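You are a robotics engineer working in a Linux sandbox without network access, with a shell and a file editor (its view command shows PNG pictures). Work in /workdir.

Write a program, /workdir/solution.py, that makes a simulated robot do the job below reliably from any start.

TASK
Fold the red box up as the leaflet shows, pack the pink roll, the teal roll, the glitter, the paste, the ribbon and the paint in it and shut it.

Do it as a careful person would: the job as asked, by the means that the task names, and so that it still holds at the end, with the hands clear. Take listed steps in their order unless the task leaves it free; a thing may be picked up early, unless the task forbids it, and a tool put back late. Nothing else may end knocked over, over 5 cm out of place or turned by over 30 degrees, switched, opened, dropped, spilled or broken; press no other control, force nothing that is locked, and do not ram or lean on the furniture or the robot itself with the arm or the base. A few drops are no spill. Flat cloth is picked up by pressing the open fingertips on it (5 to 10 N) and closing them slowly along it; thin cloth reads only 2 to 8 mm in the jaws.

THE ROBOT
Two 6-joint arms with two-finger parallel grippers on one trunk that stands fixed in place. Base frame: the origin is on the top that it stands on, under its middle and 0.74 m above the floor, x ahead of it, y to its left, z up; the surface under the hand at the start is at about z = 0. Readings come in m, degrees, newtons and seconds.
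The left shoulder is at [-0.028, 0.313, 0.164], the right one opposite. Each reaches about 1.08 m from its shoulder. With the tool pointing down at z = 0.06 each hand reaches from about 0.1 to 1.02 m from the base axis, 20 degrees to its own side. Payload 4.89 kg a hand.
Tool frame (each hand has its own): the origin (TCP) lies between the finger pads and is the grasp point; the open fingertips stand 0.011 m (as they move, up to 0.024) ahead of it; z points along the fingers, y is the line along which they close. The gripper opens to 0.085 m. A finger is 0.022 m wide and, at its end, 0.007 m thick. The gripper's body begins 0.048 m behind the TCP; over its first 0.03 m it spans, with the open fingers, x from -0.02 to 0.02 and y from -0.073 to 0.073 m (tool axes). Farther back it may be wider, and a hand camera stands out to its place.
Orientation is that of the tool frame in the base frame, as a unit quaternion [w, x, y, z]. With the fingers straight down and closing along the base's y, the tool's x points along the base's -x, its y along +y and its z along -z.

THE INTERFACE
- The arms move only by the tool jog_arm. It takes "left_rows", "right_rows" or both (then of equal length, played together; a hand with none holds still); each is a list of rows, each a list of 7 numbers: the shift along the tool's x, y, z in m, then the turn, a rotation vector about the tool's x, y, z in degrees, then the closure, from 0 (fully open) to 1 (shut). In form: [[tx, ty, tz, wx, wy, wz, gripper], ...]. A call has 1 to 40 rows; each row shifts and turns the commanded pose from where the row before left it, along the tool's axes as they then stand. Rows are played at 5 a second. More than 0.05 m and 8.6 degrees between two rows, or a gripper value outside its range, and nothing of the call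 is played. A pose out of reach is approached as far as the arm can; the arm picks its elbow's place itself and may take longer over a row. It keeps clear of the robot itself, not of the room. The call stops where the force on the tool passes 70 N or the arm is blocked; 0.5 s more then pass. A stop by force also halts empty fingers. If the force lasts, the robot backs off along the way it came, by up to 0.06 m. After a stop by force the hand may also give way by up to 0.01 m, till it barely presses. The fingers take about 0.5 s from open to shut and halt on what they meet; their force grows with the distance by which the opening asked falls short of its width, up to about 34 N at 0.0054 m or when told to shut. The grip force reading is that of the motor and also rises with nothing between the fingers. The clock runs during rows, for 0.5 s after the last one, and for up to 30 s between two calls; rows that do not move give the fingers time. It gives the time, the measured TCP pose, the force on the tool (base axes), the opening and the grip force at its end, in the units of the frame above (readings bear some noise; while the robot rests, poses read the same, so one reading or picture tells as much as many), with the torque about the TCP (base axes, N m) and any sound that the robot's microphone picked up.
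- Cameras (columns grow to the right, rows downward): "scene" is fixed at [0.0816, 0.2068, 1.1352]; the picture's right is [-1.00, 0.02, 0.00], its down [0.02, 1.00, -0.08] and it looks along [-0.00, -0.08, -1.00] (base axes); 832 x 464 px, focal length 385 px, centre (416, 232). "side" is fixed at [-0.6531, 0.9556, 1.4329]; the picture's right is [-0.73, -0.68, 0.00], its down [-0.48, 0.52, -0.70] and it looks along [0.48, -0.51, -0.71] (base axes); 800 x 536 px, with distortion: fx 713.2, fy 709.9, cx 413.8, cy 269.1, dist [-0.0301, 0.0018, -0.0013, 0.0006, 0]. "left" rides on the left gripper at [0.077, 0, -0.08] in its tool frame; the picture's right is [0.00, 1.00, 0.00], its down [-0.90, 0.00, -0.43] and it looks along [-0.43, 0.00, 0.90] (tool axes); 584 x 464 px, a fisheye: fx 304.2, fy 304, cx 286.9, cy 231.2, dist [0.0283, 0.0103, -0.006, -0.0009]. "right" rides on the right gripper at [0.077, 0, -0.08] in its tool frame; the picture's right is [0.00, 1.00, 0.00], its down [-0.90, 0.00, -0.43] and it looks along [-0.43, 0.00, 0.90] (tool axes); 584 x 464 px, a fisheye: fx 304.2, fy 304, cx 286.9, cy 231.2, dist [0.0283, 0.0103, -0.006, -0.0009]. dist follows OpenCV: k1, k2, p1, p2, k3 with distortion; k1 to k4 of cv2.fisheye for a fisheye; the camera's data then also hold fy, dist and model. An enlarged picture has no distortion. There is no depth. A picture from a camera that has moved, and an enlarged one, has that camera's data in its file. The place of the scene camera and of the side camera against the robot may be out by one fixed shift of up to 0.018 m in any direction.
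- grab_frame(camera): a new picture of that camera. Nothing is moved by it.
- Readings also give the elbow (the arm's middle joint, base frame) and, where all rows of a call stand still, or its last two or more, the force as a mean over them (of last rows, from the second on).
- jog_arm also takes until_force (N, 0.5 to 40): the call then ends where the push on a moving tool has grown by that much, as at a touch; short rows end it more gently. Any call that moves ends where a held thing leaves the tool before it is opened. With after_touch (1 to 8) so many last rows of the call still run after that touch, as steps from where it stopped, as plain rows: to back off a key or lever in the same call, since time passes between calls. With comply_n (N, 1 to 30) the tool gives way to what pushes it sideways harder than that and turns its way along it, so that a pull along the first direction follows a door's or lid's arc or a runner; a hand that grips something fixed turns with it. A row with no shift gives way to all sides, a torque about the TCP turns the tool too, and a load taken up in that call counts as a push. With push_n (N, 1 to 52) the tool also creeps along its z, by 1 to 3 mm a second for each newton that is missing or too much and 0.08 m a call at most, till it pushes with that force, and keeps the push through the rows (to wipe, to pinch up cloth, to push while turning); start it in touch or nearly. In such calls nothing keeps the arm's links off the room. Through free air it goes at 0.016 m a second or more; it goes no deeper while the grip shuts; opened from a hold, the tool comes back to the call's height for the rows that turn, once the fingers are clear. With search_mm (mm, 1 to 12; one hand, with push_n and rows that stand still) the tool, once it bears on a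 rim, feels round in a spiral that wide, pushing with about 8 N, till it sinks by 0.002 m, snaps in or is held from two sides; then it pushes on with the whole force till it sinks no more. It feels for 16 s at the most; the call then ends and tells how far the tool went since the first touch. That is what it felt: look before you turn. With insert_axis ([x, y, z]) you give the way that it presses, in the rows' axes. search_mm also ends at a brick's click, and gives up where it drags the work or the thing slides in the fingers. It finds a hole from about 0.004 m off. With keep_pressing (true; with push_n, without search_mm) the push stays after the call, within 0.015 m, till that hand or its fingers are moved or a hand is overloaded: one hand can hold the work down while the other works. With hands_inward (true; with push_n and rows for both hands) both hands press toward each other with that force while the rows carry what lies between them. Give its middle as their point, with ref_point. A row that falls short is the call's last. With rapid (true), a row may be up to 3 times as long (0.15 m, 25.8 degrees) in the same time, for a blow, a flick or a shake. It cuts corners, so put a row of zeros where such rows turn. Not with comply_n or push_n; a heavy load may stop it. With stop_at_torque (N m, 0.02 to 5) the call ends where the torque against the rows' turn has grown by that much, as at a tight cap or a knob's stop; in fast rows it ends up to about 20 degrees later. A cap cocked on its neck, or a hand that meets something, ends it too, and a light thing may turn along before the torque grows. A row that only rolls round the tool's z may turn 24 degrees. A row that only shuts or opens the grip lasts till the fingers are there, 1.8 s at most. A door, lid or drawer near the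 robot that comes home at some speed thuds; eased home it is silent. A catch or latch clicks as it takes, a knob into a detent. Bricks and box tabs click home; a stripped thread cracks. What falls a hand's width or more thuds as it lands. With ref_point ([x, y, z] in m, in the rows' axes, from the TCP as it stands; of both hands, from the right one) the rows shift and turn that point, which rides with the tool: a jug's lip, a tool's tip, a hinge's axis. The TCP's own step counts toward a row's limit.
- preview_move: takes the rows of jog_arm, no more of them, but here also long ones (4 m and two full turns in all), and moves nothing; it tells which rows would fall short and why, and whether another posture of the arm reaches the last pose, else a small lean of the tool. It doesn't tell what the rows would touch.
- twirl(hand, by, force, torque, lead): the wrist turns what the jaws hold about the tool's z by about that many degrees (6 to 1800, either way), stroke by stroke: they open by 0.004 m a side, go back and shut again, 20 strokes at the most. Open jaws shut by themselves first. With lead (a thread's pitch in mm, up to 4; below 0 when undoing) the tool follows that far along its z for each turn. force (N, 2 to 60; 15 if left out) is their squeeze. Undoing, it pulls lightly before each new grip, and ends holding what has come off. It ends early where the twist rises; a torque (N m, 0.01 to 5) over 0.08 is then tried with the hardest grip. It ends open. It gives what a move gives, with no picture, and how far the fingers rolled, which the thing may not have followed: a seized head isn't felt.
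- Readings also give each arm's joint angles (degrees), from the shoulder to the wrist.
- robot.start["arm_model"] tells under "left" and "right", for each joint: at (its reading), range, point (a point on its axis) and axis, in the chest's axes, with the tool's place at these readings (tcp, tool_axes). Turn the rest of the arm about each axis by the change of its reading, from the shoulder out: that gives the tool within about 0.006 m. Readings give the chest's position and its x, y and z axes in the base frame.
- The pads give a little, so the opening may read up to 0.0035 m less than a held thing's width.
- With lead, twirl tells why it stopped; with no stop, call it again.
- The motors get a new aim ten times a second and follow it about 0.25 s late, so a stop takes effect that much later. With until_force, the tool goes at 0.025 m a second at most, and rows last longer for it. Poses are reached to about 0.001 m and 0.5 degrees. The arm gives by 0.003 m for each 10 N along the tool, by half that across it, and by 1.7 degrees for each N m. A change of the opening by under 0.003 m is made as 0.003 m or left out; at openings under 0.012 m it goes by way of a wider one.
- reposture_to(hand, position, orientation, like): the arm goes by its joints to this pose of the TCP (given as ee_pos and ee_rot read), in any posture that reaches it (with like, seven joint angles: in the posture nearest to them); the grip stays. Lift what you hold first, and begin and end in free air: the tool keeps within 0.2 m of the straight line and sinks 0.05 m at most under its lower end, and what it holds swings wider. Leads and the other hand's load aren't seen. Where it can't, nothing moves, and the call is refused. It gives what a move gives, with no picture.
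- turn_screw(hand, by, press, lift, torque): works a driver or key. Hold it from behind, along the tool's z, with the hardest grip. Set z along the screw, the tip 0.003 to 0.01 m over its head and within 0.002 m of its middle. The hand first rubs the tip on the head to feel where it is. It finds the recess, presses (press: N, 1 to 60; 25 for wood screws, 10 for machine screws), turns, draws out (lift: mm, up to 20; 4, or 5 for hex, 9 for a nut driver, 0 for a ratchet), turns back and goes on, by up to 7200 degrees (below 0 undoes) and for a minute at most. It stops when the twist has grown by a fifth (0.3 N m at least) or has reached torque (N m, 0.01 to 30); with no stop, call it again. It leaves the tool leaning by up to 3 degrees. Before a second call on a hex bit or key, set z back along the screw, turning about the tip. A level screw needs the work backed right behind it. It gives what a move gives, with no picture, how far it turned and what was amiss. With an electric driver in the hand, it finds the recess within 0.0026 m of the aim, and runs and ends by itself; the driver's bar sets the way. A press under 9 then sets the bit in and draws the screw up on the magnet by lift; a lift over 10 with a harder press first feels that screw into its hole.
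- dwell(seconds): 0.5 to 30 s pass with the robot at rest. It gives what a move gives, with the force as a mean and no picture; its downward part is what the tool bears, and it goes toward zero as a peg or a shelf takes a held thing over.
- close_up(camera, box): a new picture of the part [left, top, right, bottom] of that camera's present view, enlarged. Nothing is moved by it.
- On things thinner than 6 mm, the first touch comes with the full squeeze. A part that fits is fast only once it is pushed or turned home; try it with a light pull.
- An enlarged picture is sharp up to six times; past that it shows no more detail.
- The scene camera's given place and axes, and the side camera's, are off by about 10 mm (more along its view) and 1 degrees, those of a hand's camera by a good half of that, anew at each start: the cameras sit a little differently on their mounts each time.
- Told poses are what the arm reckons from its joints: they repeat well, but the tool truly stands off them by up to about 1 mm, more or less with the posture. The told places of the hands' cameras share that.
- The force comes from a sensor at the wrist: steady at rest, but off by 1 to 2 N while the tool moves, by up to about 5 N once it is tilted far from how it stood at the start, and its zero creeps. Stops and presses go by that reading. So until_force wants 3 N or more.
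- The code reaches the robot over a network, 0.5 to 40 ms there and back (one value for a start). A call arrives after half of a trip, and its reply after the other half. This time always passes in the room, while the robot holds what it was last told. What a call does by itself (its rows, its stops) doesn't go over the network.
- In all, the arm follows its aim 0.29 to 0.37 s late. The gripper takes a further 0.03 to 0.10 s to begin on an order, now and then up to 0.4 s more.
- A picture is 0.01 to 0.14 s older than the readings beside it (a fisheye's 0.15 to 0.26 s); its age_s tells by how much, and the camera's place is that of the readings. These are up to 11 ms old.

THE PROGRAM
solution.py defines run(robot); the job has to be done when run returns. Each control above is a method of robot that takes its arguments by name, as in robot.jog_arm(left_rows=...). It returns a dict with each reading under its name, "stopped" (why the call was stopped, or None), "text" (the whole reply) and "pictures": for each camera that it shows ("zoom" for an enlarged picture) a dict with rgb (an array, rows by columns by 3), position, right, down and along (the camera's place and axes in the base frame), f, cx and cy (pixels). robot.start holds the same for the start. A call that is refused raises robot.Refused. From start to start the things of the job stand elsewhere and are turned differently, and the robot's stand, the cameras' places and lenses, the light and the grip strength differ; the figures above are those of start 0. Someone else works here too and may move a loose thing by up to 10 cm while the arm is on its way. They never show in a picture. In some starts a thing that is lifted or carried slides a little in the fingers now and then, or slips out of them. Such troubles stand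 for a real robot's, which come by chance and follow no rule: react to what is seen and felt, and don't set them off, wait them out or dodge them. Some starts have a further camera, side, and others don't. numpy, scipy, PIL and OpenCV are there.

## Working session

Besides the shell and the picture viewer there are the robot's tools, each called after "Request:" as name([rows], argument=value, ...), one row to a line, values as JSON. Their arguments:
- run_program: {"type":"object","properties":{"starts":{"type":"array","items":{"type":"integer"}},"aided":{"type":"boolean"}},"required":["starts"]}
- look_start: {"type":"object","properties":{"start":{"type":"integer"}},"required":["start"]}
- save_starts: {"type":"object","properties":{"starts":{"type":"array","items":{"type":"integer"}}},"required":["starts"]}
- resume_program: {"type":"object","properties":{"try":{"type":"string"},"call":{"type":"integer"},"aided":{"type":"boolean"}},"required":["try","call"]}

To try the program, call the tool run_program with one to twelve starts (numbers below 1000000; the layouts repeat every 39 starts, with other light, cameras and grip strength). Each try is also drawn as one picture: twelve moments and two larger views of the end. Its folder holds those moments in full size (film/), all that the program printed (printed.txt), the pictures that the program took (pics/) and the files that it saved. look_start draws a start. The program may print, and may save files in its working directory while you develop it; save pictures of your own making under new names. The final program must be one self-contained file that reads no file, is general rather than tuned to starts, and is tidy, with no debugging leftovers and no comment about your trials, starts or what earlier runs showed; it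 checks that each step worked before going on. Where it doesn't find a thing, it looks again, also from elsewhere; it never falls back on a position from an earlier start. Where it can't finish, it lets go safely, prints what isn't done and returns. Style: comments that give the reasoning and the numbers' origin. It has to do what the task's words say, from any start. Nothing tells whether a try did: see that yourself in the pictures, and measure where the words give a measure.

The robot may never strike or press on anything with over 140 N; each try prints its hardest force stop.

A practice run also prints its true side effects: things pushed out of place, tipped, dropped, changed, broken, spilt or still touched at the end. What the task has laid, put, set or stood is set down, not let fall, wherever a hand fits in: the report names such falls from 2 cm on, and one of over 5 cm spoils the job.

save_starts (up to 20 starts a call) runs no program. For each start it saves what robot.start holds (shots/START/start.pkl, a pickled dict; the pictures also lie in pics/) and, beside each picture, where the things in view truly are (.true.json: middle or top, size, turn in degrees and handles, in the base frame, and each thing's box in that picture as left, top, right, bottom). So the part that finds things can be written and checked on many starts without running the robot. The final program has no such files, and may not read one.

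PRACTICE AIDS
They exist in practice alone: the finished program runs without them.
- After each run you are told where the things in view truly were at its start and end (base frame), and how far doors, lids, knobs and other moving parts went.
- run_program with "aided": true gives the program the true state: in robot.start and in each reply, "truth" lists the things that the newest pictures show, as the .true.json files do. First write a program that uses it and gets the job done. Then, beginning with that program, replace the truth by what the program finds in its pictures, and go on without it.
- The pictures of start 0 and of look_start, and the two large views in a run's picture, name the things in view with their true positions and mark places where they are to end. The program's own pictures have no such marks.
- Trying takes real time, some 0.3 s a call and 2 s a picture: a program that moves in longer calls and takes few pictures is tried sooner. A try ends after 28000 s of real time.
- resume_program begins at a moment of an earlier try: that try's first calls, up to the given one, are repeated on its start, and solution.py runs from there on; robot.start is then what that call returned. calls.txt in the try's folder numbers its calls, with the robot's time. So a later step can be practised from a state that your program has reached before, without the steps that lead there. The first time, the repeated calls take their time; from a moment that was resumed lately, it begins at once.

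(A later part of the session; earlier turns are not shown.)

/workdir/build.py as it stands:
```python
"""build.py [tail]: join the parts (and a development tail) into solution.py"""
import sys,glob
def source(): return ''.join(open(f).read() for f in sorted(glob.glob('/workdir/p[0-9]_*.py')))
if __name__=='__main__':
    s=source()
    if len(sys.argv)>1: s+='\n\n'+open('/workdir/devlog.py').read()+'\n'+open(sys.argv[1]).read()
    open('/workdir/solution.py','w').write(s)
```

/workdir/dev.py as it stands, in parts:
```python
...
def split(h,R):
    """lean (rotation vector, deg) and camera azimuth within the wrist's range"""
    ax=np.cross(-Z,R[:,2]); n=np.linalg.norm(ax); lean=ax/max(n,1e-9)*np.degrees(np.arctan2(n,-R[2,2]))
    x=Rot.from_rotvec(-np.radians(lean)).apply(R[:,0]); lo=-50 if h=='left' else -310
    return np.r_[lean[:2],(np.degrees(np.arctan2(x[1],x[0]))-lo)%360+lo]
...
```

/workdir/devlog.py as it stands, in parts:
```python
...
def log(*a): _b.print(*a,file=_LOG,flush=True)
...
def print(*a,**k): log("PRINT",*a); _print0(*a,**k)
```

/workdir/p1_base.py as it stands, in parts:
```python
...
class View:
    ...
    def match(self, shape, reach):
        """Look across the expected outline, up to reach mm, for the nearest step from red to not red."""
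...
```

```bash
cd /workdir; grep -h "FIND paint" runs/063_start58/log.txt | cut -c1-140; grep -c "out of reach" runs/063_start*/log.txt | tr '\n' ' '; echo; python3 /tmp/rf.py 063 | cut -c1-230; grep -n "BAD" runs/063_start*/log.txt | cut -c1-140
```

```text
   FIND paint 0.94 (212.2 -223.4 8.0 83.0) true ['(212.0 -222.0 17.0)']
   FIND paint 0.13 None true ['(212.0 -222.0 17.0)']
   FIND paint 0.19 None true ['(212.0 -222.0 17.0)']
   FIND paint 0.75 None true ['(212.0 -222.0 17.0)']
   FIND paint 0.96 (213.7 -222.5 8.0 83.0) true ['(212.0 -222.0 17.0)']
   FIND paint 0.91 None true ['(212.0 -222.0 17.0)']
   FIND paint 0.93 (212.4 -222.5 8.0 82.0) true ['(212.0 -222.0 17.0)']
   FIND paint 0.92 (302.1 30.7 3.0 82.0) true ['(300.0 31.0 12.0)']
runs/063_start58/log.txt:0 runs/063_start59/log.txt:0 runs/063_start60/log.txt:0 runs/063_start61/log.txt:0 runs/063_start62/log.txt:0 runs/063_start63/log.txt:0 runs/063_start64/log.txt:0 runs/063_start65/log.txt:0 runs/063_start66/log.txt:0 runs/063_start67/log.txt:0 runs/063_start68/log.txt:0 runs/063_start69/log.txt:0 
== 063_start58
    Ls=79[81] Rs=80[80] Rf=80 Lf=84[79]
    77:-39.4,62.9 F-11,30 w0 | 82:-57.2,62.1 F1,4 w0 | 88:-60.3,23.5 F2,3 w28 | 91:-67.1,22.7 F7,-4 w9 | 99:-68.5,24.0 F-0,-0 w9 R1 | 03:-68.5,21.9 F-0,0 w9 R34 | 03:-68.3,22.0 F1,0 w10 R35 | 03:-68.5,21.7 F-1,0 w9 R34 | 03:-68.5,
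      -> Ls=91[89] Rs=89[89] Rf=90[90] Lf=90[90] F=94[89] T=81[89] I=99[90]
== 063_start59
    Ls=79[81] Rs=80[81] Rf=80 Lf=80[78]
    77:-39.0,62.5 F-12,22 w0 | 82:-56.5,64.1 F-0,3 w0 | 88:-57.2,30.9 F6,10 w30 | 91:-65.9,25.9 F6,-4 w10 | 99:-68.2,26.7 F0,-2 w9 R1 | 03:-67.8,25.4 F1,-1 w10 R34 | 03:-67.8,25.5 F1,-1 w10 R33 CLICK2 | 04:-67.7,71.6 F-0,-1 w25 R3
      -> Ls=89[89] Rs=88[89] Rf=90[90] Lf=90[90] F=91[90] T=81[83] I=99[96]
== 063_start60
    Ls=80[81] Rs=80[81] Rf=80 Lf=80[79]
    77:-39.6,63.2 F-14,30 w0 | 82:-56.8,62.2 F0,3 w0 | 88:-60.3,24.3 F2,2 w28 | 91:-68.5,23.1 F4,-2 w9 | 99:-68.7,24.9 F0,-0 w9 R-0 | 03:-68.2,22.9 F1,-0 w9 R32 | 03:-68.2,22.9 F0,-0 w10 R30 CLICK2 | 04:-69.2,69.6 F0,-1 w25 R30 | 
      -> Ls=88[89] Rs=88[89] Rf=90[90] Lf=90[90] F=92[90] T=81[81] I=99[98]
== 063_start61
    Ls=80[81] Rs=79[81] Rf=84 Lf=80[79]
    77:-38.8,63.0 F-11,25 w0 | 82:-56.9,63.9 F1,3 w0 | 88:-59.1,26.7 F2,4 w30 | 91:-66.8,25.0 F4,-1 w10 | 99:-68.0,25.5 F0,-1 w9 R-0 | 03:-68.1,24.6 F1,0 w9 R39 | 03:-67.6,24.7 F2,0 w11 R38 | 03:-67.8,24.6 F0,-0 w9 R40 | 03:-67.8,
      -> Ls=90[89] Rs=89[89] Rf=90[90] Lf=90[90] F=93[89] T=81[89] I=99[90]
== 063_start62
    Ls=80[81] Rs=79[82] Rf=80 Lf=80[78]
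    77:-39.7,61.8 F-11,25 w0 | 82:-57.9,61.9 F1,3 w0 | 88:-60.1,25.4 F2,4 w29 | 91:-67.1,24.1 F4,-4 w11 | 99:-68.9,24.3 F0,-1 w9 R1 | 03:-68.5,22.9 F1,-2 w10 R37 | 03:-68.3,23.0 F1,-1 w10 R36 CLICK2 | 04:-69.0,69.0 F0,-1 w25 R35 |
      -> Ls=88[89] Rs=88[89] Rf=90[90] Lf=90[90] F=90[90] T=81[82] I=99[97]
== 063_start63
    Ls=80[82] Rs=79[80] Rf=80 Lf=80[78]
    77:-39.7,62.5 F-7,25 w0 | 82:-57.8,62.7 F1,3 w0 | 88:-61.2,26.1 F5,3 w30 | 91:-67.0,24.7 F10,-5 w9 | 99:-70.0,25.8 F1,-0 w9 R0 | 03:-69.7,23.9 F2,-1 w10 R34 CLICK2 | 04:-70.0,69.6 F1,-0 w25 R31 | 05:-70.4,106.3 F1,0 w25 R0
      -> Ls=90[89] Rs=88[89] Rf=90[90] Lf=90[90] F=93[89] T=81[88] I=99[91]
== 063_start64
    Ls=80[81] Rs=80[82] Rf=80 Lf=80[78]
    77:-39.0,62.1 F-11,25 w0 | 82:-56.6,62.9 F1,3 w0 | 88:-59.3,25.1 F3,2 w29 | 91:-67.4,23.7 F4,-3 w9 | 99:-68.4,24.8 F0,-1 w9 R0 | 03:-68.1,23.2 F-0,-1 w10 R36 CLICK2 | 04:-68.2,69.9 F1,-0 w25 R34 | 05:-68.5,105.9 F0,-1 w25 R-0
      -> Ls=89[89] Rs=89[89] Rf=90[90] Lf=90[90] F=90[90] T=81[85] I=99[94]
== 063_start65
    Ls=80[82] Rs=80[80] Rf=84 Lf=80[80]
    77:-38.5,62.6 F-12,24 w0 | 82:-56.3,63.0 F0,3 w0 | 88:-60.5,24.6 F3,1 w28 | 91:-68.3,22.7 F4,-6 w9 | 99:-68.9,24.6 F-0,-0 w9 R2 | 03:-68.4,22.6 F0,-0 w9 R39 | 03:-68.3,22.6 F2,-1 w10 R30 CLICK2 | 04:-69.1,69.6 F0,-1 w24 R32 | 
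      -> Ls=89[89] Rs=88[89] Rf=90[90] Lf=90[90] F=90[90] T=81[83] I=99[96]
== 063_start66
    Ls=79[81] Rs=81[80] Rf=84 Lf=80[79]
    77:-39.3,62.9 F-14,27 w0 | 82:-56.9,62.2 F1,3 w0 | 88:-54.5,44.7 F-1,1 w29
      !! an arm was stopped: stopped in row 29 (left hand):
    87:-90.1,88.7 F-0,-1 w63 | 88:-60.9,37.4 F-4,28 w42 | 91:-68.8,35.0 F-3,14 w42
      !! the front wall is not in the fingers
    77:-35.2,62.0 F4,15 w0 | 82:-58.6,63.8 F-1,1 w0 | 88:-55.5,49.2 F-2,60 w32 | 91:-67.1,26.4 F8,-1 w12 | 99:-69.2,27.5 F-0,-2 w9 R0 | 03:-68.7,25.5 F0,0 w10 R36 CLICK2 | 04:-69.3,71.8 F-0,-0 w25 R34 | 05:-69.2,108.3 F-1,-1 w25 R
      -> Ls=89[89] Rs=88[89] Rf=90[90] Lf=90[90] F=92[89] T=81[88] I=99[91]
== 063_start67
    Ls=79[81] Rs=80[80] Rf=80 Lf=80[79]
    77:-39.1,64.2 F-12,30 w0 | 82:-57.0,63.1 F1,4 w0 | 88:-58.3,27.0 F4,7 w30 | 91:-67.8,23.7 F2,-2 w9 | 99:-68.1,25.4 F1,-0 w9 R0 | 03:-67.9,22.5 F1,0 w9 R40 | 03:-67.8,22.5 F1,-1 w10 R36 CLICK2 | 04:-68.7,70.0 F0,-0 w26 R36 | 05
      -> Ls=89[89] Rs=89[89] Rf=90[90] Lf=90[90] F=91[89] T=81[89] I=99[90]
== 063_start68
    Ls=79[81] Rs=80[82] Rf=80 Lf=80[78]
    77:-39.5,62.6 F-12,28 w0 | 82:-57.8,62.4 F0,4 w0 | 88:-60.3,25.2 F1,4 w29 | 91:-68.8,23.7 F3,-5 w10 | 99:-69.3,24.7 F-0,-0 w9 R-0 | 03:-69.1,22.8 F0,0 w10 R32 CLICK2 | 04:-69.2,69.9 F-0,0 w25 R30 | 05:-69.3,106.2 F-0,-0 w25 R-
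      -> Ls=88[89] Rs=88[89] Rf=90[90] Lf=90[90] F=90[89] T=81[86] I=99[93]
== 063_start69
    Ls=80[82] Rs=80[81] Rf=84 Lf=80[80]
    77:-40.3,62.6 F-14,30 w0 | 82:-57.7,62.3 F0,4 w0 | 88:-61.3,24.2 F4,-0 w29 | 91:-68.9,22.9 F3,-2 w9 | 99:-69.1,24.9 F-0,-0 w9 R0 | 03:-68.8,22.6 F0,0 w9 R38 | 03:-68.8,22.6 F-1,-0 w14 R29 CLICK2 | 04:-69.0,69.9 F-0,-0 w24 R29 
      -> Ls=88[89] Rs=88[89] Rf=90[90] Lf=90[90] F=91[89] T=81[85] I=99[94]
```

View /workdir/runs/063_start58/film.png

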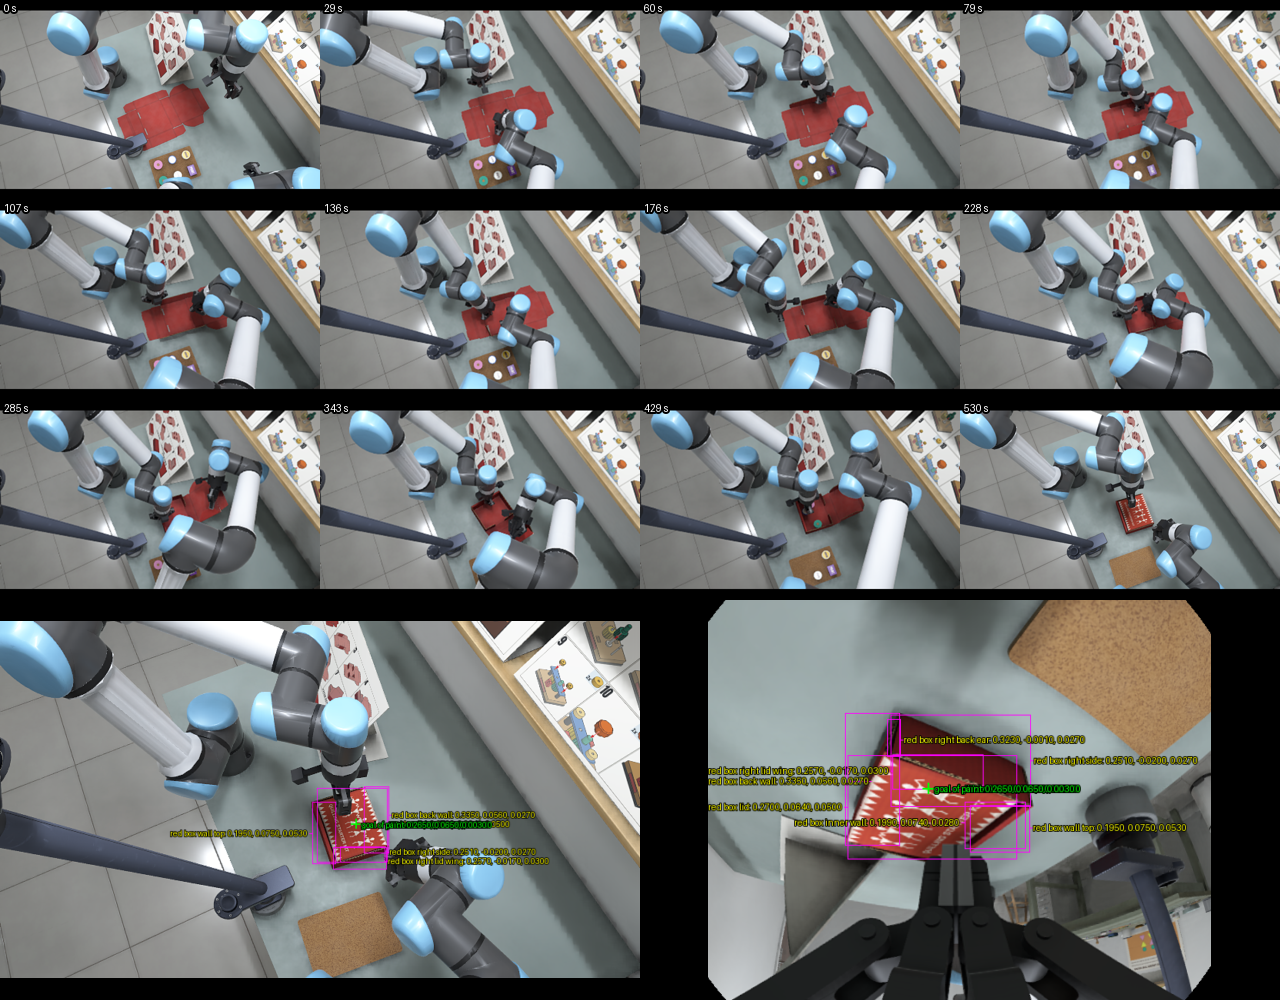

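```bash
cd /workdir; awk '/raise_front/{f=1} f' runs/063_start66/log.txt | head -48 | cut -c1-210; for s in 59 61 67; do grep -A3 "roll_front:877" runs/063_start$s/log.txt | cut -c1-130; grep -B1 "roll_front:877" runs/063_start$s/log.txt | head -1 | cut -c1-150; done
```

```text
#93 180s raise_front:837 l(-191.9 29.6 109.9) F(-0.3 -1.4 -0.5) w0.0 | r(34.4 25.5 110.8) F(0.5 0.5 1.3) w0.0  
  #95 LOOK raise_front:837 ok 160 0.02 278.0 46.7 -7.9 [277 47 -8] Ls=79[81] Rs=81[80] Rb=92[87] Lb=88[87] Rf=84 Lf=80[79]
#96 183s press:702 l(-192.2 30.1 5.1) F(-0.4 -0.4 -0.6) w0.0 | r(34.0 25.8 6.4) F(-5.3 -5.9 30.8) w0.0  
#97 184s raise_front:837 l(-192.2 30.0 5.1) F(-0.6 -0.6 -0.6) w0.0 | r(34.0 25.9 6.3) F(-1.5 -4.0 29.5) w0.0  
#98 186s swing_up:753 l(-192.4 29.8 0.5) F(-2.5 0.4 6.0) w0.0 | r(34.0 26.0 6.3) F(-1.4 -4.1 29.4) w0.0  
#99 188s swing_up:758 l(-191.0 29.9 0.6) F(-14.5 -0.1 2.9) w0.0 | r(35.1 26.1 6.4) F(1.8 -2.5 28.4) w0.0  
#100 190s swing_up:762 l(-175.7 29.3 37.6) F(-12.3 -1.3 5.2) w0.0 | r(36.0 26.5 6.6) F(4.0 -2.0 27.6) w0.0  
#101 194s raise_front:843 l(-175.5 29.3 37.6) F(-11.7 -1.4 5.2) w0.0 | r(36.1 26.5 6.5) F(4.1 -1.9 27.7) w0.0  
#102 196s raise_front:847 l(-192.6 29.9 7.8) F(-0.2 -0.4 0.5) w0.0 | r(36.1 26.5 6.5) F(4.3 -1.9 27.9) w0.0  
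#103 201s carry_up:769 l(-126.7 29.4 79.5) F(-2.9 0.1 0.3) w0.0 | r(36.1 26.6 6.5) F(4.5 -1.6 27.8) w0.0  
#104 203s raise_front:849 l(-74.1 29.3 76.3) F(-1.9 0.1 1.8) w0.0 | r(36.1 26.6 6.5) F(4.5 -1.3 27.6) w0.0  
#105 206s raise_front:850 l(-74.1 29.2 76.2) F(-1.9 0.3 1.7) w0.0 | r(36.1 26.7 6.5) F(4.5 -1.6 27.5) w0.0  
#106 208s raise_front:851 l(-152.3 29.5 119.4) F(-1.1 -0.5 -1.1) w0.0 | r(36.0 26.7 6.6) F(4.4 -1.7 27.6) w0.0  
  #107 SEE left Ls=78 Rs=78 Rb=87 Lb=87 Lf=80 T=6 I=15 B=0
#108 218s roll_front:877 l(-39.3 11.2 62.9) F(-13.7 5.3 27.3) w0.0 | r(35.9 26.8 6.5) F(3.9 -1.2 27.5) w0.0  
#109 221s roll_front:882 l(-56.9 11.2 62.2) F(0.6 -0.3 2.9) w0.0 | r(35.9 26.8 6.6) F(3.7 -1.3 27.9) w0.0  
#110 227s roll_front:888 l(-54.5 11.1 44.7) F(-1.2 -0.1 1.1) w28.7 | r(36.4 26.8 7.1) F(0.8 -0.9 6.9) w0.0  STOP stopped in row 29 (left hand): the force on the tool passed its limit at 70 N (the readings are f
PRINT trying again: an arm was stopped: stopped in row 29 (left hand): the force on the tool passed its limit at 70 N (the readings are from after the stop); the commanded pose is now the measured one
#111 230s draw_back:650 l(-58.7 11.8 119.4) F(-0.5 -0.4 -0.6) w42.2 | r(52.1 26.6 116.6) F(0.1 0.1 1.4) w0.0  
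#112 236s survey:611 l(-3.6 -26.9 230.5) F(-0.7 -0.5 -0.9) w85.0 | r(212.7 -279.7 216.0) F(-0.1 0.2 0.2) w30.0  
  #113 LOOK survey:615 ok 211 0.00 291.5 43.9 -8.2 [290 46 -8] Ls=80 Rs=79[80] Rb=92[87] Lb=88[87] Rf=84[82] Lf=80[81] F=52[52] T=12[12] I=54[55]
  #113 LOOK survey:615 ok 206 0.00 291.5 44.1 -8.3  Ls=80 Rs=79 Rb=92 Lb=88 Rf=84 Lf=80 F=52 T=12 I=54
#114 244s to_bench:685 l(25.2 -48.9 106.1) F(-0.0 -0.5 -0.8) w0.0 | r(224.2 -50.2 104.3) F(-0.1 -0.3 0.3) w0.0  
  #116 LOOK to_bench:686 ok 288 0.01 291.4 46.0 -8.4 [290 46 -8] Ls=81 Rs=79[80] Rb=92[87] Lb=88 Rf=84[82] Lf=80 F=49 T=12 I=54[55]
#117 246s press:702 l(25.0 -49.5 3.2) F(-1.3 0.2 6.9) w0.0 | r(224.3 -49.9 4.4) F(-3.1 -2.8 16.4) w0.0  
#118 248s press:709 l(25.1 -49.5 3.1) F(-3.4 1.7 13.2) w0.0 | r(224.3 -49.9 4.4) F(-3.3 -2.6 15.8) w0.0  
#119 249s to_bench:694 l(7.2 -48.1 2.9) F(4.5 -2.8 11.0) w0.0 | r(208.2 -49.4 4.4) F(4.9 -0.1 13.9) w0.0  
#120 252s to_bench:695 l(4.8 -46.8 107.4) F(-0.4 -0.7 -1.0) w0.0 | r(204.2 -49.9 105.9) F(0.4 0.2 0.0) w0.0  
  #122 LOOK to_bench:697 ok 276 0.00 275.5 50.2 -8.9 [274 50 -9] Ls=80 Rs=79[80] Rb=92[87] Lb=88[87] Rf=84[81] Lf=80 F=48 T=12 I=54[55]
#123 255s roll_front:873 l(-149.3 12.6 178.3) F(-0.1 -1.5 -1.0) w0.0 | r(34.9 25.5 110.8) F(0.7 0.1 1.3) w0.0  
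  #125 LOOK roll_front:873 ok 265 0.01 274.6 50.5 -9.1 [274 50 -9] Ls=80[81] Rs=80[80] Rb=92[87] Lb=88[87] Rf=84 Lf=80[80] F=52 T=12[12] I=52[55]
#126 258s press:702 l(-150.0 12.5 73.9) F(-0.5 -0.7 -0.9) w0.0 | r(34.8 25.2 6.6) F(-4.6 -4.8 25.8) w0.0  
#127 260s roll_front:887 l(-90.1 12.8 88.7) F(-0.1 -1.4 -0.9) w62.7 | r(35.0 25.3 6.6) F(-4.4 -4.3 25.5) w0.0  
#128 266s roll_front:888 l(-60.9 12.1 37.4) F(-4.0 3.8 28.3) w41.6 | r(35.4 26.0 6.5) F(-2.9 -3.7 25.1) w0.0  
#129 269s roll_front:891 l(-68.8 12.0 35.0) F(-3.1 1.6 14.0) w41.9 | r(35.5 26.0 6.5) F(-2.7 -4.0 25.3) w0.0  
PRINT trying again: the front wall is not in the fingers
#130 273s draw_back:650 l(-68.6 12.8 122.1) F(0.0 -0.2 -1.5) w55.4 | r(51.8 24.8 118.3) F(0.3 0.1 1.3) w0.0  
#131 278s survey:611 l(0.8 -29.9 231.9) F(-0.5 -0.6 -1.2) w85.0 | r(221.8 -278.9 216.0) F(0.6 0.4 0.4) w30.0  
  #132 LOOK survey:615 ok 157 0.00 281.3 47.7 -8.8 [280 50 -9] Ls=76 Rs=78[78] Rb=92[87] Lb=88[86] Rf=84[82] Lf=80[80] F=43[52] T=84[2] I=60[55]
  #132 LOOK survey:615 ok 159 0.00 281.3 47.8 -8.8  Ls=76 Rs=76 Rb=92 Lb=88 Rf=84 Lf=80 F=41 T=78 I=60
#133 289s roll_front:873 l(-150.2 13.0 179.2) F(-0.5 -0.8 -0.3) w0.0 | r(34.6 25.0 110.4) F(0.2 -0.1 1.9) w0.0  
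  #135 LOOK roll_front:873 ok 243 0.01 281.1 49.6 -9.1 [280 50 -9] Ls=79[78] Rs=77[78] Rb=92[87] Lb=88[86] Rf=84 Lf=80[80] F=49 T=78[2] I=60[55]
#136 292s press:702 l(-150.9 12.8 74.1) F(-0.6 -0.4 -0.8) w0.0 | r(34.3 25.0 6.6) F(-4.7 -4.8 27.8) w0.0  
#137 299s roll_front:877 l(-35.2 12.5 62.0) F(4.0 1.7 15.1) w0.0 | r(34.6 25.3 6.6) F(-4.0 -4.2 27.6) w0.0  
#138 302s roll_front:882 l(-58.6 12.4 63.8) F(-0.6 -1.0 0.9) w0.0 | r(34.7 25.4 6.6) F(-3.9 -3.7 27.4) w0.0  
#139 309s roll_front:888 l(-55.5 12.8 49.2) F(-1.5 10.1 60.5) w32.0 | r(34.8 25.4 6.6) F(-3.6 -3.4 26.7) w0.0  
#140 311s roll_front:891 l(-67.1 12.9 26.4) F(7.6 1.5 -0.8) w11.9 | r(34.7 25.6 6.6) F(-4.2 -3.3 27.7) w0.0  
#141 316s roll_front:899 l(-69.2 12.7 27.5) F(-0.3 -0.5 -1.5) w9.2 | r(-67.7 -55.3 80.5) F(0.1 -0.9 0.2) w0.0  
#111 220s roll_front:877 l(-39.0 12.0 62.5) F(-11.6 3.2 22.0) w0.0 | r(36.4 26.7 6.3) F(1.6 -0.8 29.3) w0.0  
#112 223s roll_front:882 l(-56.5 12.4 64.1) F(-0.3 0.8 3.0) w0.0 | r(36.3 26.7 6.3) F(1.7 -0.7 29.8) w0.0  
#113 230s roll_front:888 l(-57.2 11.7 30.9) F(5.5 0.6 10.3) w30.4 | r(36.3 26.7 6.4) F(1.4 -0.8 29.9) w0.0  
#114 232s roll_front:891 l(-65.9 12.3 25.9) F(5.5 -0.1 -3.9) w9.9 | r(35.6 26.8 6.5) F(-0.6 -0.5 30.3) w0.0  
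  #110 SEE left Ls=77 Rs=78 Rb=88 Lb=87 Lf=78 T=8 I=12 B=0
#107 212s roll_front:877 l(-38.8 12.1 63.0) F(-11.1 1.9 25.0) w0.0 | r(36.6 26.0 6.3) F(3.4 -0.4 24.0) w0.0  
#108 215s roll_front:882 l(-56.9 11.8 63.9) F(0.7 -1.6 3.3) w0.0 | r(36.5 25.9 6.3) F(3.1 -0.5 24.4) w0.0  
#109 221s roll_front:888 l(-59.1 11.7 26.7) F(2.3 -1.2 3.8) w29.5 | r(36.4 25.9 6.3) F(2.7 -0.5 24.4) w0.0  
#110 224s roll_front:891 l(-66.8 12.1 25.0) F(4.4 -1.4 -1.2) w9.7 | r(36.0 26.0 6.5) F(-0.2 -0.8 25.1) w0.0  
  #106 SEE left Ls=78 Rs=77 Rb=88 Lb=87 Lf=80 T=8 I=12 B=0
#107 215s roll_front:877 l(-39.1 12.0 64.2) F(-12.3 5.4 30.5) w0.0 | r(36.9 26.7 6.1) F(4.5 0.3 22.6) w0.0  
#108 218s roll_front:882 l(-57.0 12.2 63.1) F(0.6 -0.6 4.2) w0.0 | r(36.8 26.7 6.1) F(4.0 -0.1 22.9) w0.0  
#109 226s roll_front:888 l(-58.3 11.8 27.0) F(4.3 0.1 7.3) w30.3 | r(36.6 26.6 6.2) F(3.7 -0.1 23.2) w0.0  
#110 230s roll_front:891 l(-67.8 12.1 23.7) F(1.9 -1.1 -2.3) w9.2 | r(35.0 26.4 6.3) F(0.6 2.1 25.0) w0.0  
  #106 SEE left Ls=78 Rs=77 Rb=86 Lb=86 Lf=79 T=6 I=14 B=0
```

```bash
cd /workdir; grep -h "held thing\|is lost\|slid\|slip" runs/0[4-6]*/log.txt runs/0[4-6]*/printed.txt | cut -c1-170 | sort | uniq -c | sort -rn | head -20; for r in runs/05[124]_* runs/063_*; do n=$(grep -c " set_down\| pack:.*" $r/log.txt); c=$(grep -c "pack:.* w\(3[0-9]\|4[0-9]\)\.[0-9] |" $r/log.txt); echo -n "$(basename $r):$n "; done; echo
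```

```text
      7 trying again: the box has moved or the pink roll is lost
      7 PRINT trying again: the box has moved or the pink roll is lost
      1 trying again: an arm was stopped: stopped in row 9 (right hand): the held thing left the tool; the commanded pose is now the measured one
      1 trying again: an arm was stopped: stopped in row 5 (left hand): the held thing left the tool; the commanded pose is now the measured one
      1 trying again: an arm was stopped: stopped in row 29 (left hand): the held thing left the tool; the commanded pose is now the measured one
      1 PRINT trying again: an arm was stopped: stopped in row 9 (right hand): the held thing left the tool; the commanded pose is now the measured one
      1 PRINT trying again: an arm was stopped: stopped in row 5 (left hand): the held thing left the tool; the commanded pose is now the measured one
      1 PRINT trying again: an arm was stopped: stopped in row 29 (left hand): the held thing left the tool; the commanded pose is now the measured one
      1 #259 585s survey:612 l(-23.1 -8.2 195.9) F(-0.6 0.4 -0.9) w85.0 | r(153.7 -178.8 190.1) F(-1.0 1.7 0.7) w3.1  STOP stopped in row 9 (right hand): the held thing left the 
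      1 #185 390s pack:1255 l(-135.3 -316.4 85.6) F(-0.0 -0.5 -0.8) w0.0 | r(230.8 -52.5 299.6) F(-0.6 -0.3 -0.6) w0.0  STOP stopped in row 5 (left hand): the held thing left the
      1 #112 224s roll_front:808 l(-59.4 12.7 25.8) F(1.4 -0.3 2.5) w28.5 | r(35.2 25.6 7.1) F(0.6 0.7 3.5) w0.0  STOP stopped in row 29 (left hand): the held thing left the tool
051_start20:33 051_start21:30 051_start22:30 051_start23:30 051_start24:33 051_start25:30 051_start26:31 051_start27:18 052_start28:43 052_start29:42 052_start30:43 052_start31:43 052_start32:48 052_start33:43 052_start34:45 052_start36:48 052_start37:43 052_start38:43 052_start44:43 052_start45:46 054_start46:44 054_start47:44 054_start48:42 054_start49:42 054_start50:42 054_start51:42 054_start52:44 054_start53:52 054_start54:42 054_start55:47 054_start56:42 054_start57:44 063_start58:42 063_start59:44 063_start60:44 063_start61:44 063_start62:42 063_start63:42 063_start64:42 063_start65:45 063_start66:43 063_start67:42 063_start68:43 063_start69:42 
```

```bash
cd /workdir; grep -H "trying again\|Not done" runs/05[0124]_*/printed.txt runs/063*/printed.txt | cut -c6-150 | sed 's/printed.txt//' | uniq -c | head -50; cat > /tmp/mv.py <<'E'
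import re,glob,numpy as np
for f in sorted(glob.glob('/workdir/runs/05[0124]_*/log.txt')+glob.glob('/workdir/runs/06[3-9]_*/log.txt')):
    last={}
    for l in open(f):
        m=re.match(r"\s+FIND (glitter|paste|ribbon|paint) .* true \['\((\S+) (\S+) (\S+)\)'\]",l)
        if m:
            p=np.array([float(x) for x in m.groups()[1:]])
            if m[1] in last and np.linalg.norm(p-last[m[1]])>8 and p[2]!=12 and p[2]!=13: print(f.split('/')[-2],m[1],last[m[1]],p)
            last[m[1]]=p
E
python3 /tmp/mv.py
```

```text
      1 050_start16/:trying again: the box is not as it should be
      3 050_start16/:trying again: there is no room for the arms
      1 050_start16/:Not done: folding the right wing (it did not work in 4 tries), nor folding the left wing, folding the flap, packing the p
      1 050_start18/:trying again: the box is not as it should be
      3 050_start18/:trying again: there is no room for the arms
      1 050_start18/:Not done: folding the right wing (it did not work in 4 tries), nor folding the left wing, folding the flap, packing the p
      1 050_start19/:trying again: the box is not to be seen
      1 051_start20/:Not done: shutting the lid (it did not work in 4 tries), nor anything after it
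      7 051_start27/:trying again: the paste is not to be seen
      1 051_start27/:Not done: packing the paste (it did not work in 8 tries), nor packing the ribbon, packing the paint, packing the pink rol
      1 052_start32/:trying again: an arm was stopped: stopped in row 5 (left hand): the held thing left the tool; the commanded pose is now t
      1 052_start44/:trying again: an arm was stopped: stopped in row 11 (right hand): the force on the tool passed its limit at 76 N (the rea
      2 052_start44/:trying again: an arm was stopped: stopped in row 11 (right hand): the force on the tool passed its limit at 77 N (the rea
      1 052_start44/:trying again: an arm was stopped: stopped in row 11 (right hand): the force on the tool passed its limit at 74 N (the rea
      1 052_start44/:    print(f'Not done: {name} ({trouble})', *dict.fromkeys(rest[0] for rest in todo if rest[0] not in {name, *done}), sep=
      1 052_start45/:trying again: the front wall is not in the fingers
      1 052_start45/:trying again: an arm was stopped: stopped in row 13 (left hand): the force on the tool changed by as much as was asked; t
      1 052_start45/:trying again: an arm was stopped: stopped in row 11 (right hand): the force on the tool passed its limit at 75 N (the rea
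      1 054_start46/:trying again: an arm was stopped: stopped in row 6 (left hand): the force on the tool passed its limit at 70 N (the readi
      2 054_start46/:trying again: the inner wall is not under the finger
      1 054_start46/:trying again: an arm was stopped: it fell short
      1 054_start46/:trying again: an arm was stopped: stopped in row 8 (left hand): the force on the tool passed its limit at 72 N (the readi
      1 054_start51/:trying again: the inner wall is not under the finger
      1 054_start52/:trying again: the front wall is not in the fingers
      1 054_start53/:trying again: the front wall is not in the fingers
      1 054_start53/:trying again: an arm was stopped: it fell short
      1 054_start53/:trying again: an arm was stopped: stopped in row 13 (left hand): the force on the tool changed by as much as was asked; t
      7 054_start53/:trying again: the box has moved or the pink roll is lost
      1 054_start53/:Not done: packing the pink roll (it did not work in 8 tries), packing the teal roll, packing the glitter, packing the pas
      1 054_start55/:trying again: the box is not as it should be
      1 054_start55/:trying again: an arm was stopped: stopped in row 12 (left hand): the force on the tool changed by as much as was asked; t
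      1 054_start55/:trying again: an arm was stopped: stopped in row 33 (right hand): the force on the tool passed its limit at 73 N (the rea
      1 054_start55/:trying again: an arm was stopped: stopped in row 9 (right hand): the held thing left the tool; the commanded pose is now 
      2 054_start55/:trying again: the box is not as it should be
      1 054_start55/:Not done: shutting the lid (it did not work in 4 tries)
      1 063_start66/:trying again: an arm was stopped: stopped in row 29 (left hand): the force on the tool passed its limit at 70 N (the read
      1 063_start66/:trying again: the front wall is not in the fingers
051_start20 ribbon [ 220. -135.   17.] [ 163. -142.   17.]
051_start24 ribbon [ 200. -142.   17.] [ 120. -145.   17.]
051_start27 paste [ 129. -221.   18.] [ 121. -174.   27.]
052_start34 ribbon [ 207. -134.   17.] [ 145. -171.   17.]
054_start47 paint [ 220. -212.   17.] [ 203. -132.   17.]
054_start52 ribbon [ 199. -134.   17.] [ 105. -160.   17.]
054_start57 paint [ 202. -202.   17.] [ 135. -143.   17.]
063_start60 glitter [ 136. -147.   18.] [  58. -182.   18.]
063_start61 ribbon [ 224. -151.   17.] [ 160. -151.   17.]
063_start65 ribbon [ 222. -150.   17.] [ 172. -165.   17.]
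```

```bash
cd /workdir; rm -rf bak63; mkdir bak63; cp p?_*.py bak63/; python3 build.py; awk 'length>120{n++} length>130{print FILENAME": "FNR": "length} END{print n" lines over 120"}' solution.py; grep -n -i "#.*\(trial\|start\|earlier\|run \|runs\|tried\|test\)" solution.py | cut -c1-170; python3 - <<'E'
import ast,re
src=open('/workdir/solution.py').read(); t=ast.parse(src)
names=[n.name for n in ast.walk(t) if isinstance(n,(ast.FunctionDef,ast.ClassDef))]+[x.id for n in t.body if isinstance(n,ast.Assign) for tg in n.targets for x in ast.walk(tg) if isinstance(x,ast.Name)]
print([n for n in set(names) if len(re.findall(r'\b'+n+r'\b',src))<2])
E
```

```text
solution.py: 464: 133
solution.py: 792: 132
solution.py: 1094: 136
solution.py: 1160: 137
solution.py: 1350: 144
solution.py: 1365: 134
15 lines over 120
45:# Flat blank in mm, measured in rectified pictures: u runs from the middle of
149:        # The start picture shows mostly table and walls, which are near grey.
503:WIDE = (20, 14, 8, 4, 2.5, 2)      # mm, round by round, for a fit that starts far off
['run']
```

```bash
cd /workdir; awk 'length>120{print FILENAME":"FNR": "$0}' p?_*.py
```

```text
p1_base.py:294:                key=lambda s: sum(len(v.match(s, 4)[0]) - weight * v.clashes(s).sum() + 2 * v.rims(s, names[0]) for v in views))
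p2_arms.py:72:     spare = min(5 * (160 - bend), 3 * (bend - 15), 2 * (174 - abs(roll)), 3 * (72 - 90 + np.degrees(np.arccos(abs(z @ aside)))),
p2_arms.py:170:         via = max(vias, key=lambda via: min(clearance({hand: p}) for p in (stride(hand, start, via) + stride(hand, via, end))[1::2]))
p3_tray.py:116:             self.arms.travel(left=[Pose(at, pointing(camera), 85)], right=[Pose(vec(450, -260, 240), pointing(-40), 30)])
p3_tray.py:136:         self.arms.go('left', Pose(aim.at + tip_ahead(9) * (aim.axes[:, 2] + Z), pointing(azimuth(aim.axes[:, 0])), 0, 3))
p3_tray.py:297:         self.look(unknown={name: range(0, 100, 5), f'{hand} front ear': range(0, -45, -10), f'{hand} back ear': range(0, -45, -10)})
p3_tray.py:408:                 arms.move(2, left=[arms.aim['left'].opened(gap)], right=[arms.aim['right'].moved(-3 * Z * (gap == 6.5))])
p4_lid.py:183:         arms.travel(left=[self.finger((-30, 30, 220), pointing(172), 85)], right=[self.finger((40, -130, 150), pointing(-60, 28, -60))])
p5_goods.py:56:     steps = [np.roll(level, np.int32(15 * way[:2]), (0, 1)) - np.roll(level, np.int32(24 * way[:2]), (0, 1)) for way in on_circle(1, 16)]
p5_goods.py:58:     return (np.clip(np.array(steps) / 0.15, -1, 1).mean(0) * mean((tint < 0.2) & (light > 60), *good.ring)) ** 3 * printed
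p5_goods.py:171:         things = np.vstack([np.c_[card, 0 * card[:, 0]]] + [[*(s.at + 12 * Z), 24] for n, s in self.spots.items() if n != name])
p5_goods.py:179:                     fingers = np.array([[*pose.at + pose.axes @ vec(0, side * ((good.width + play) / 2 + out), ahead), 11]
p5_goods.py:191:                      grip.moved(-Z).slowly(2.5), grip, loose, loose, loose, loose.moved(30 * Z).slowly(15), loose.moved(ABOVE))
p6_run.py:16:         yield fold(crease, least, lambda: job.fold_pinched(crease, peak), {'back wall': range(0, 64, 3), crease: np.arange(0, peak * KEEPS, 6)})
p6_run.py:31:             print(f'Not done: {name} ({trouble})', *dict.fromkeys(rest[0] for rest in todo if rest[0] not in {name, *done}), sep=', ')
```

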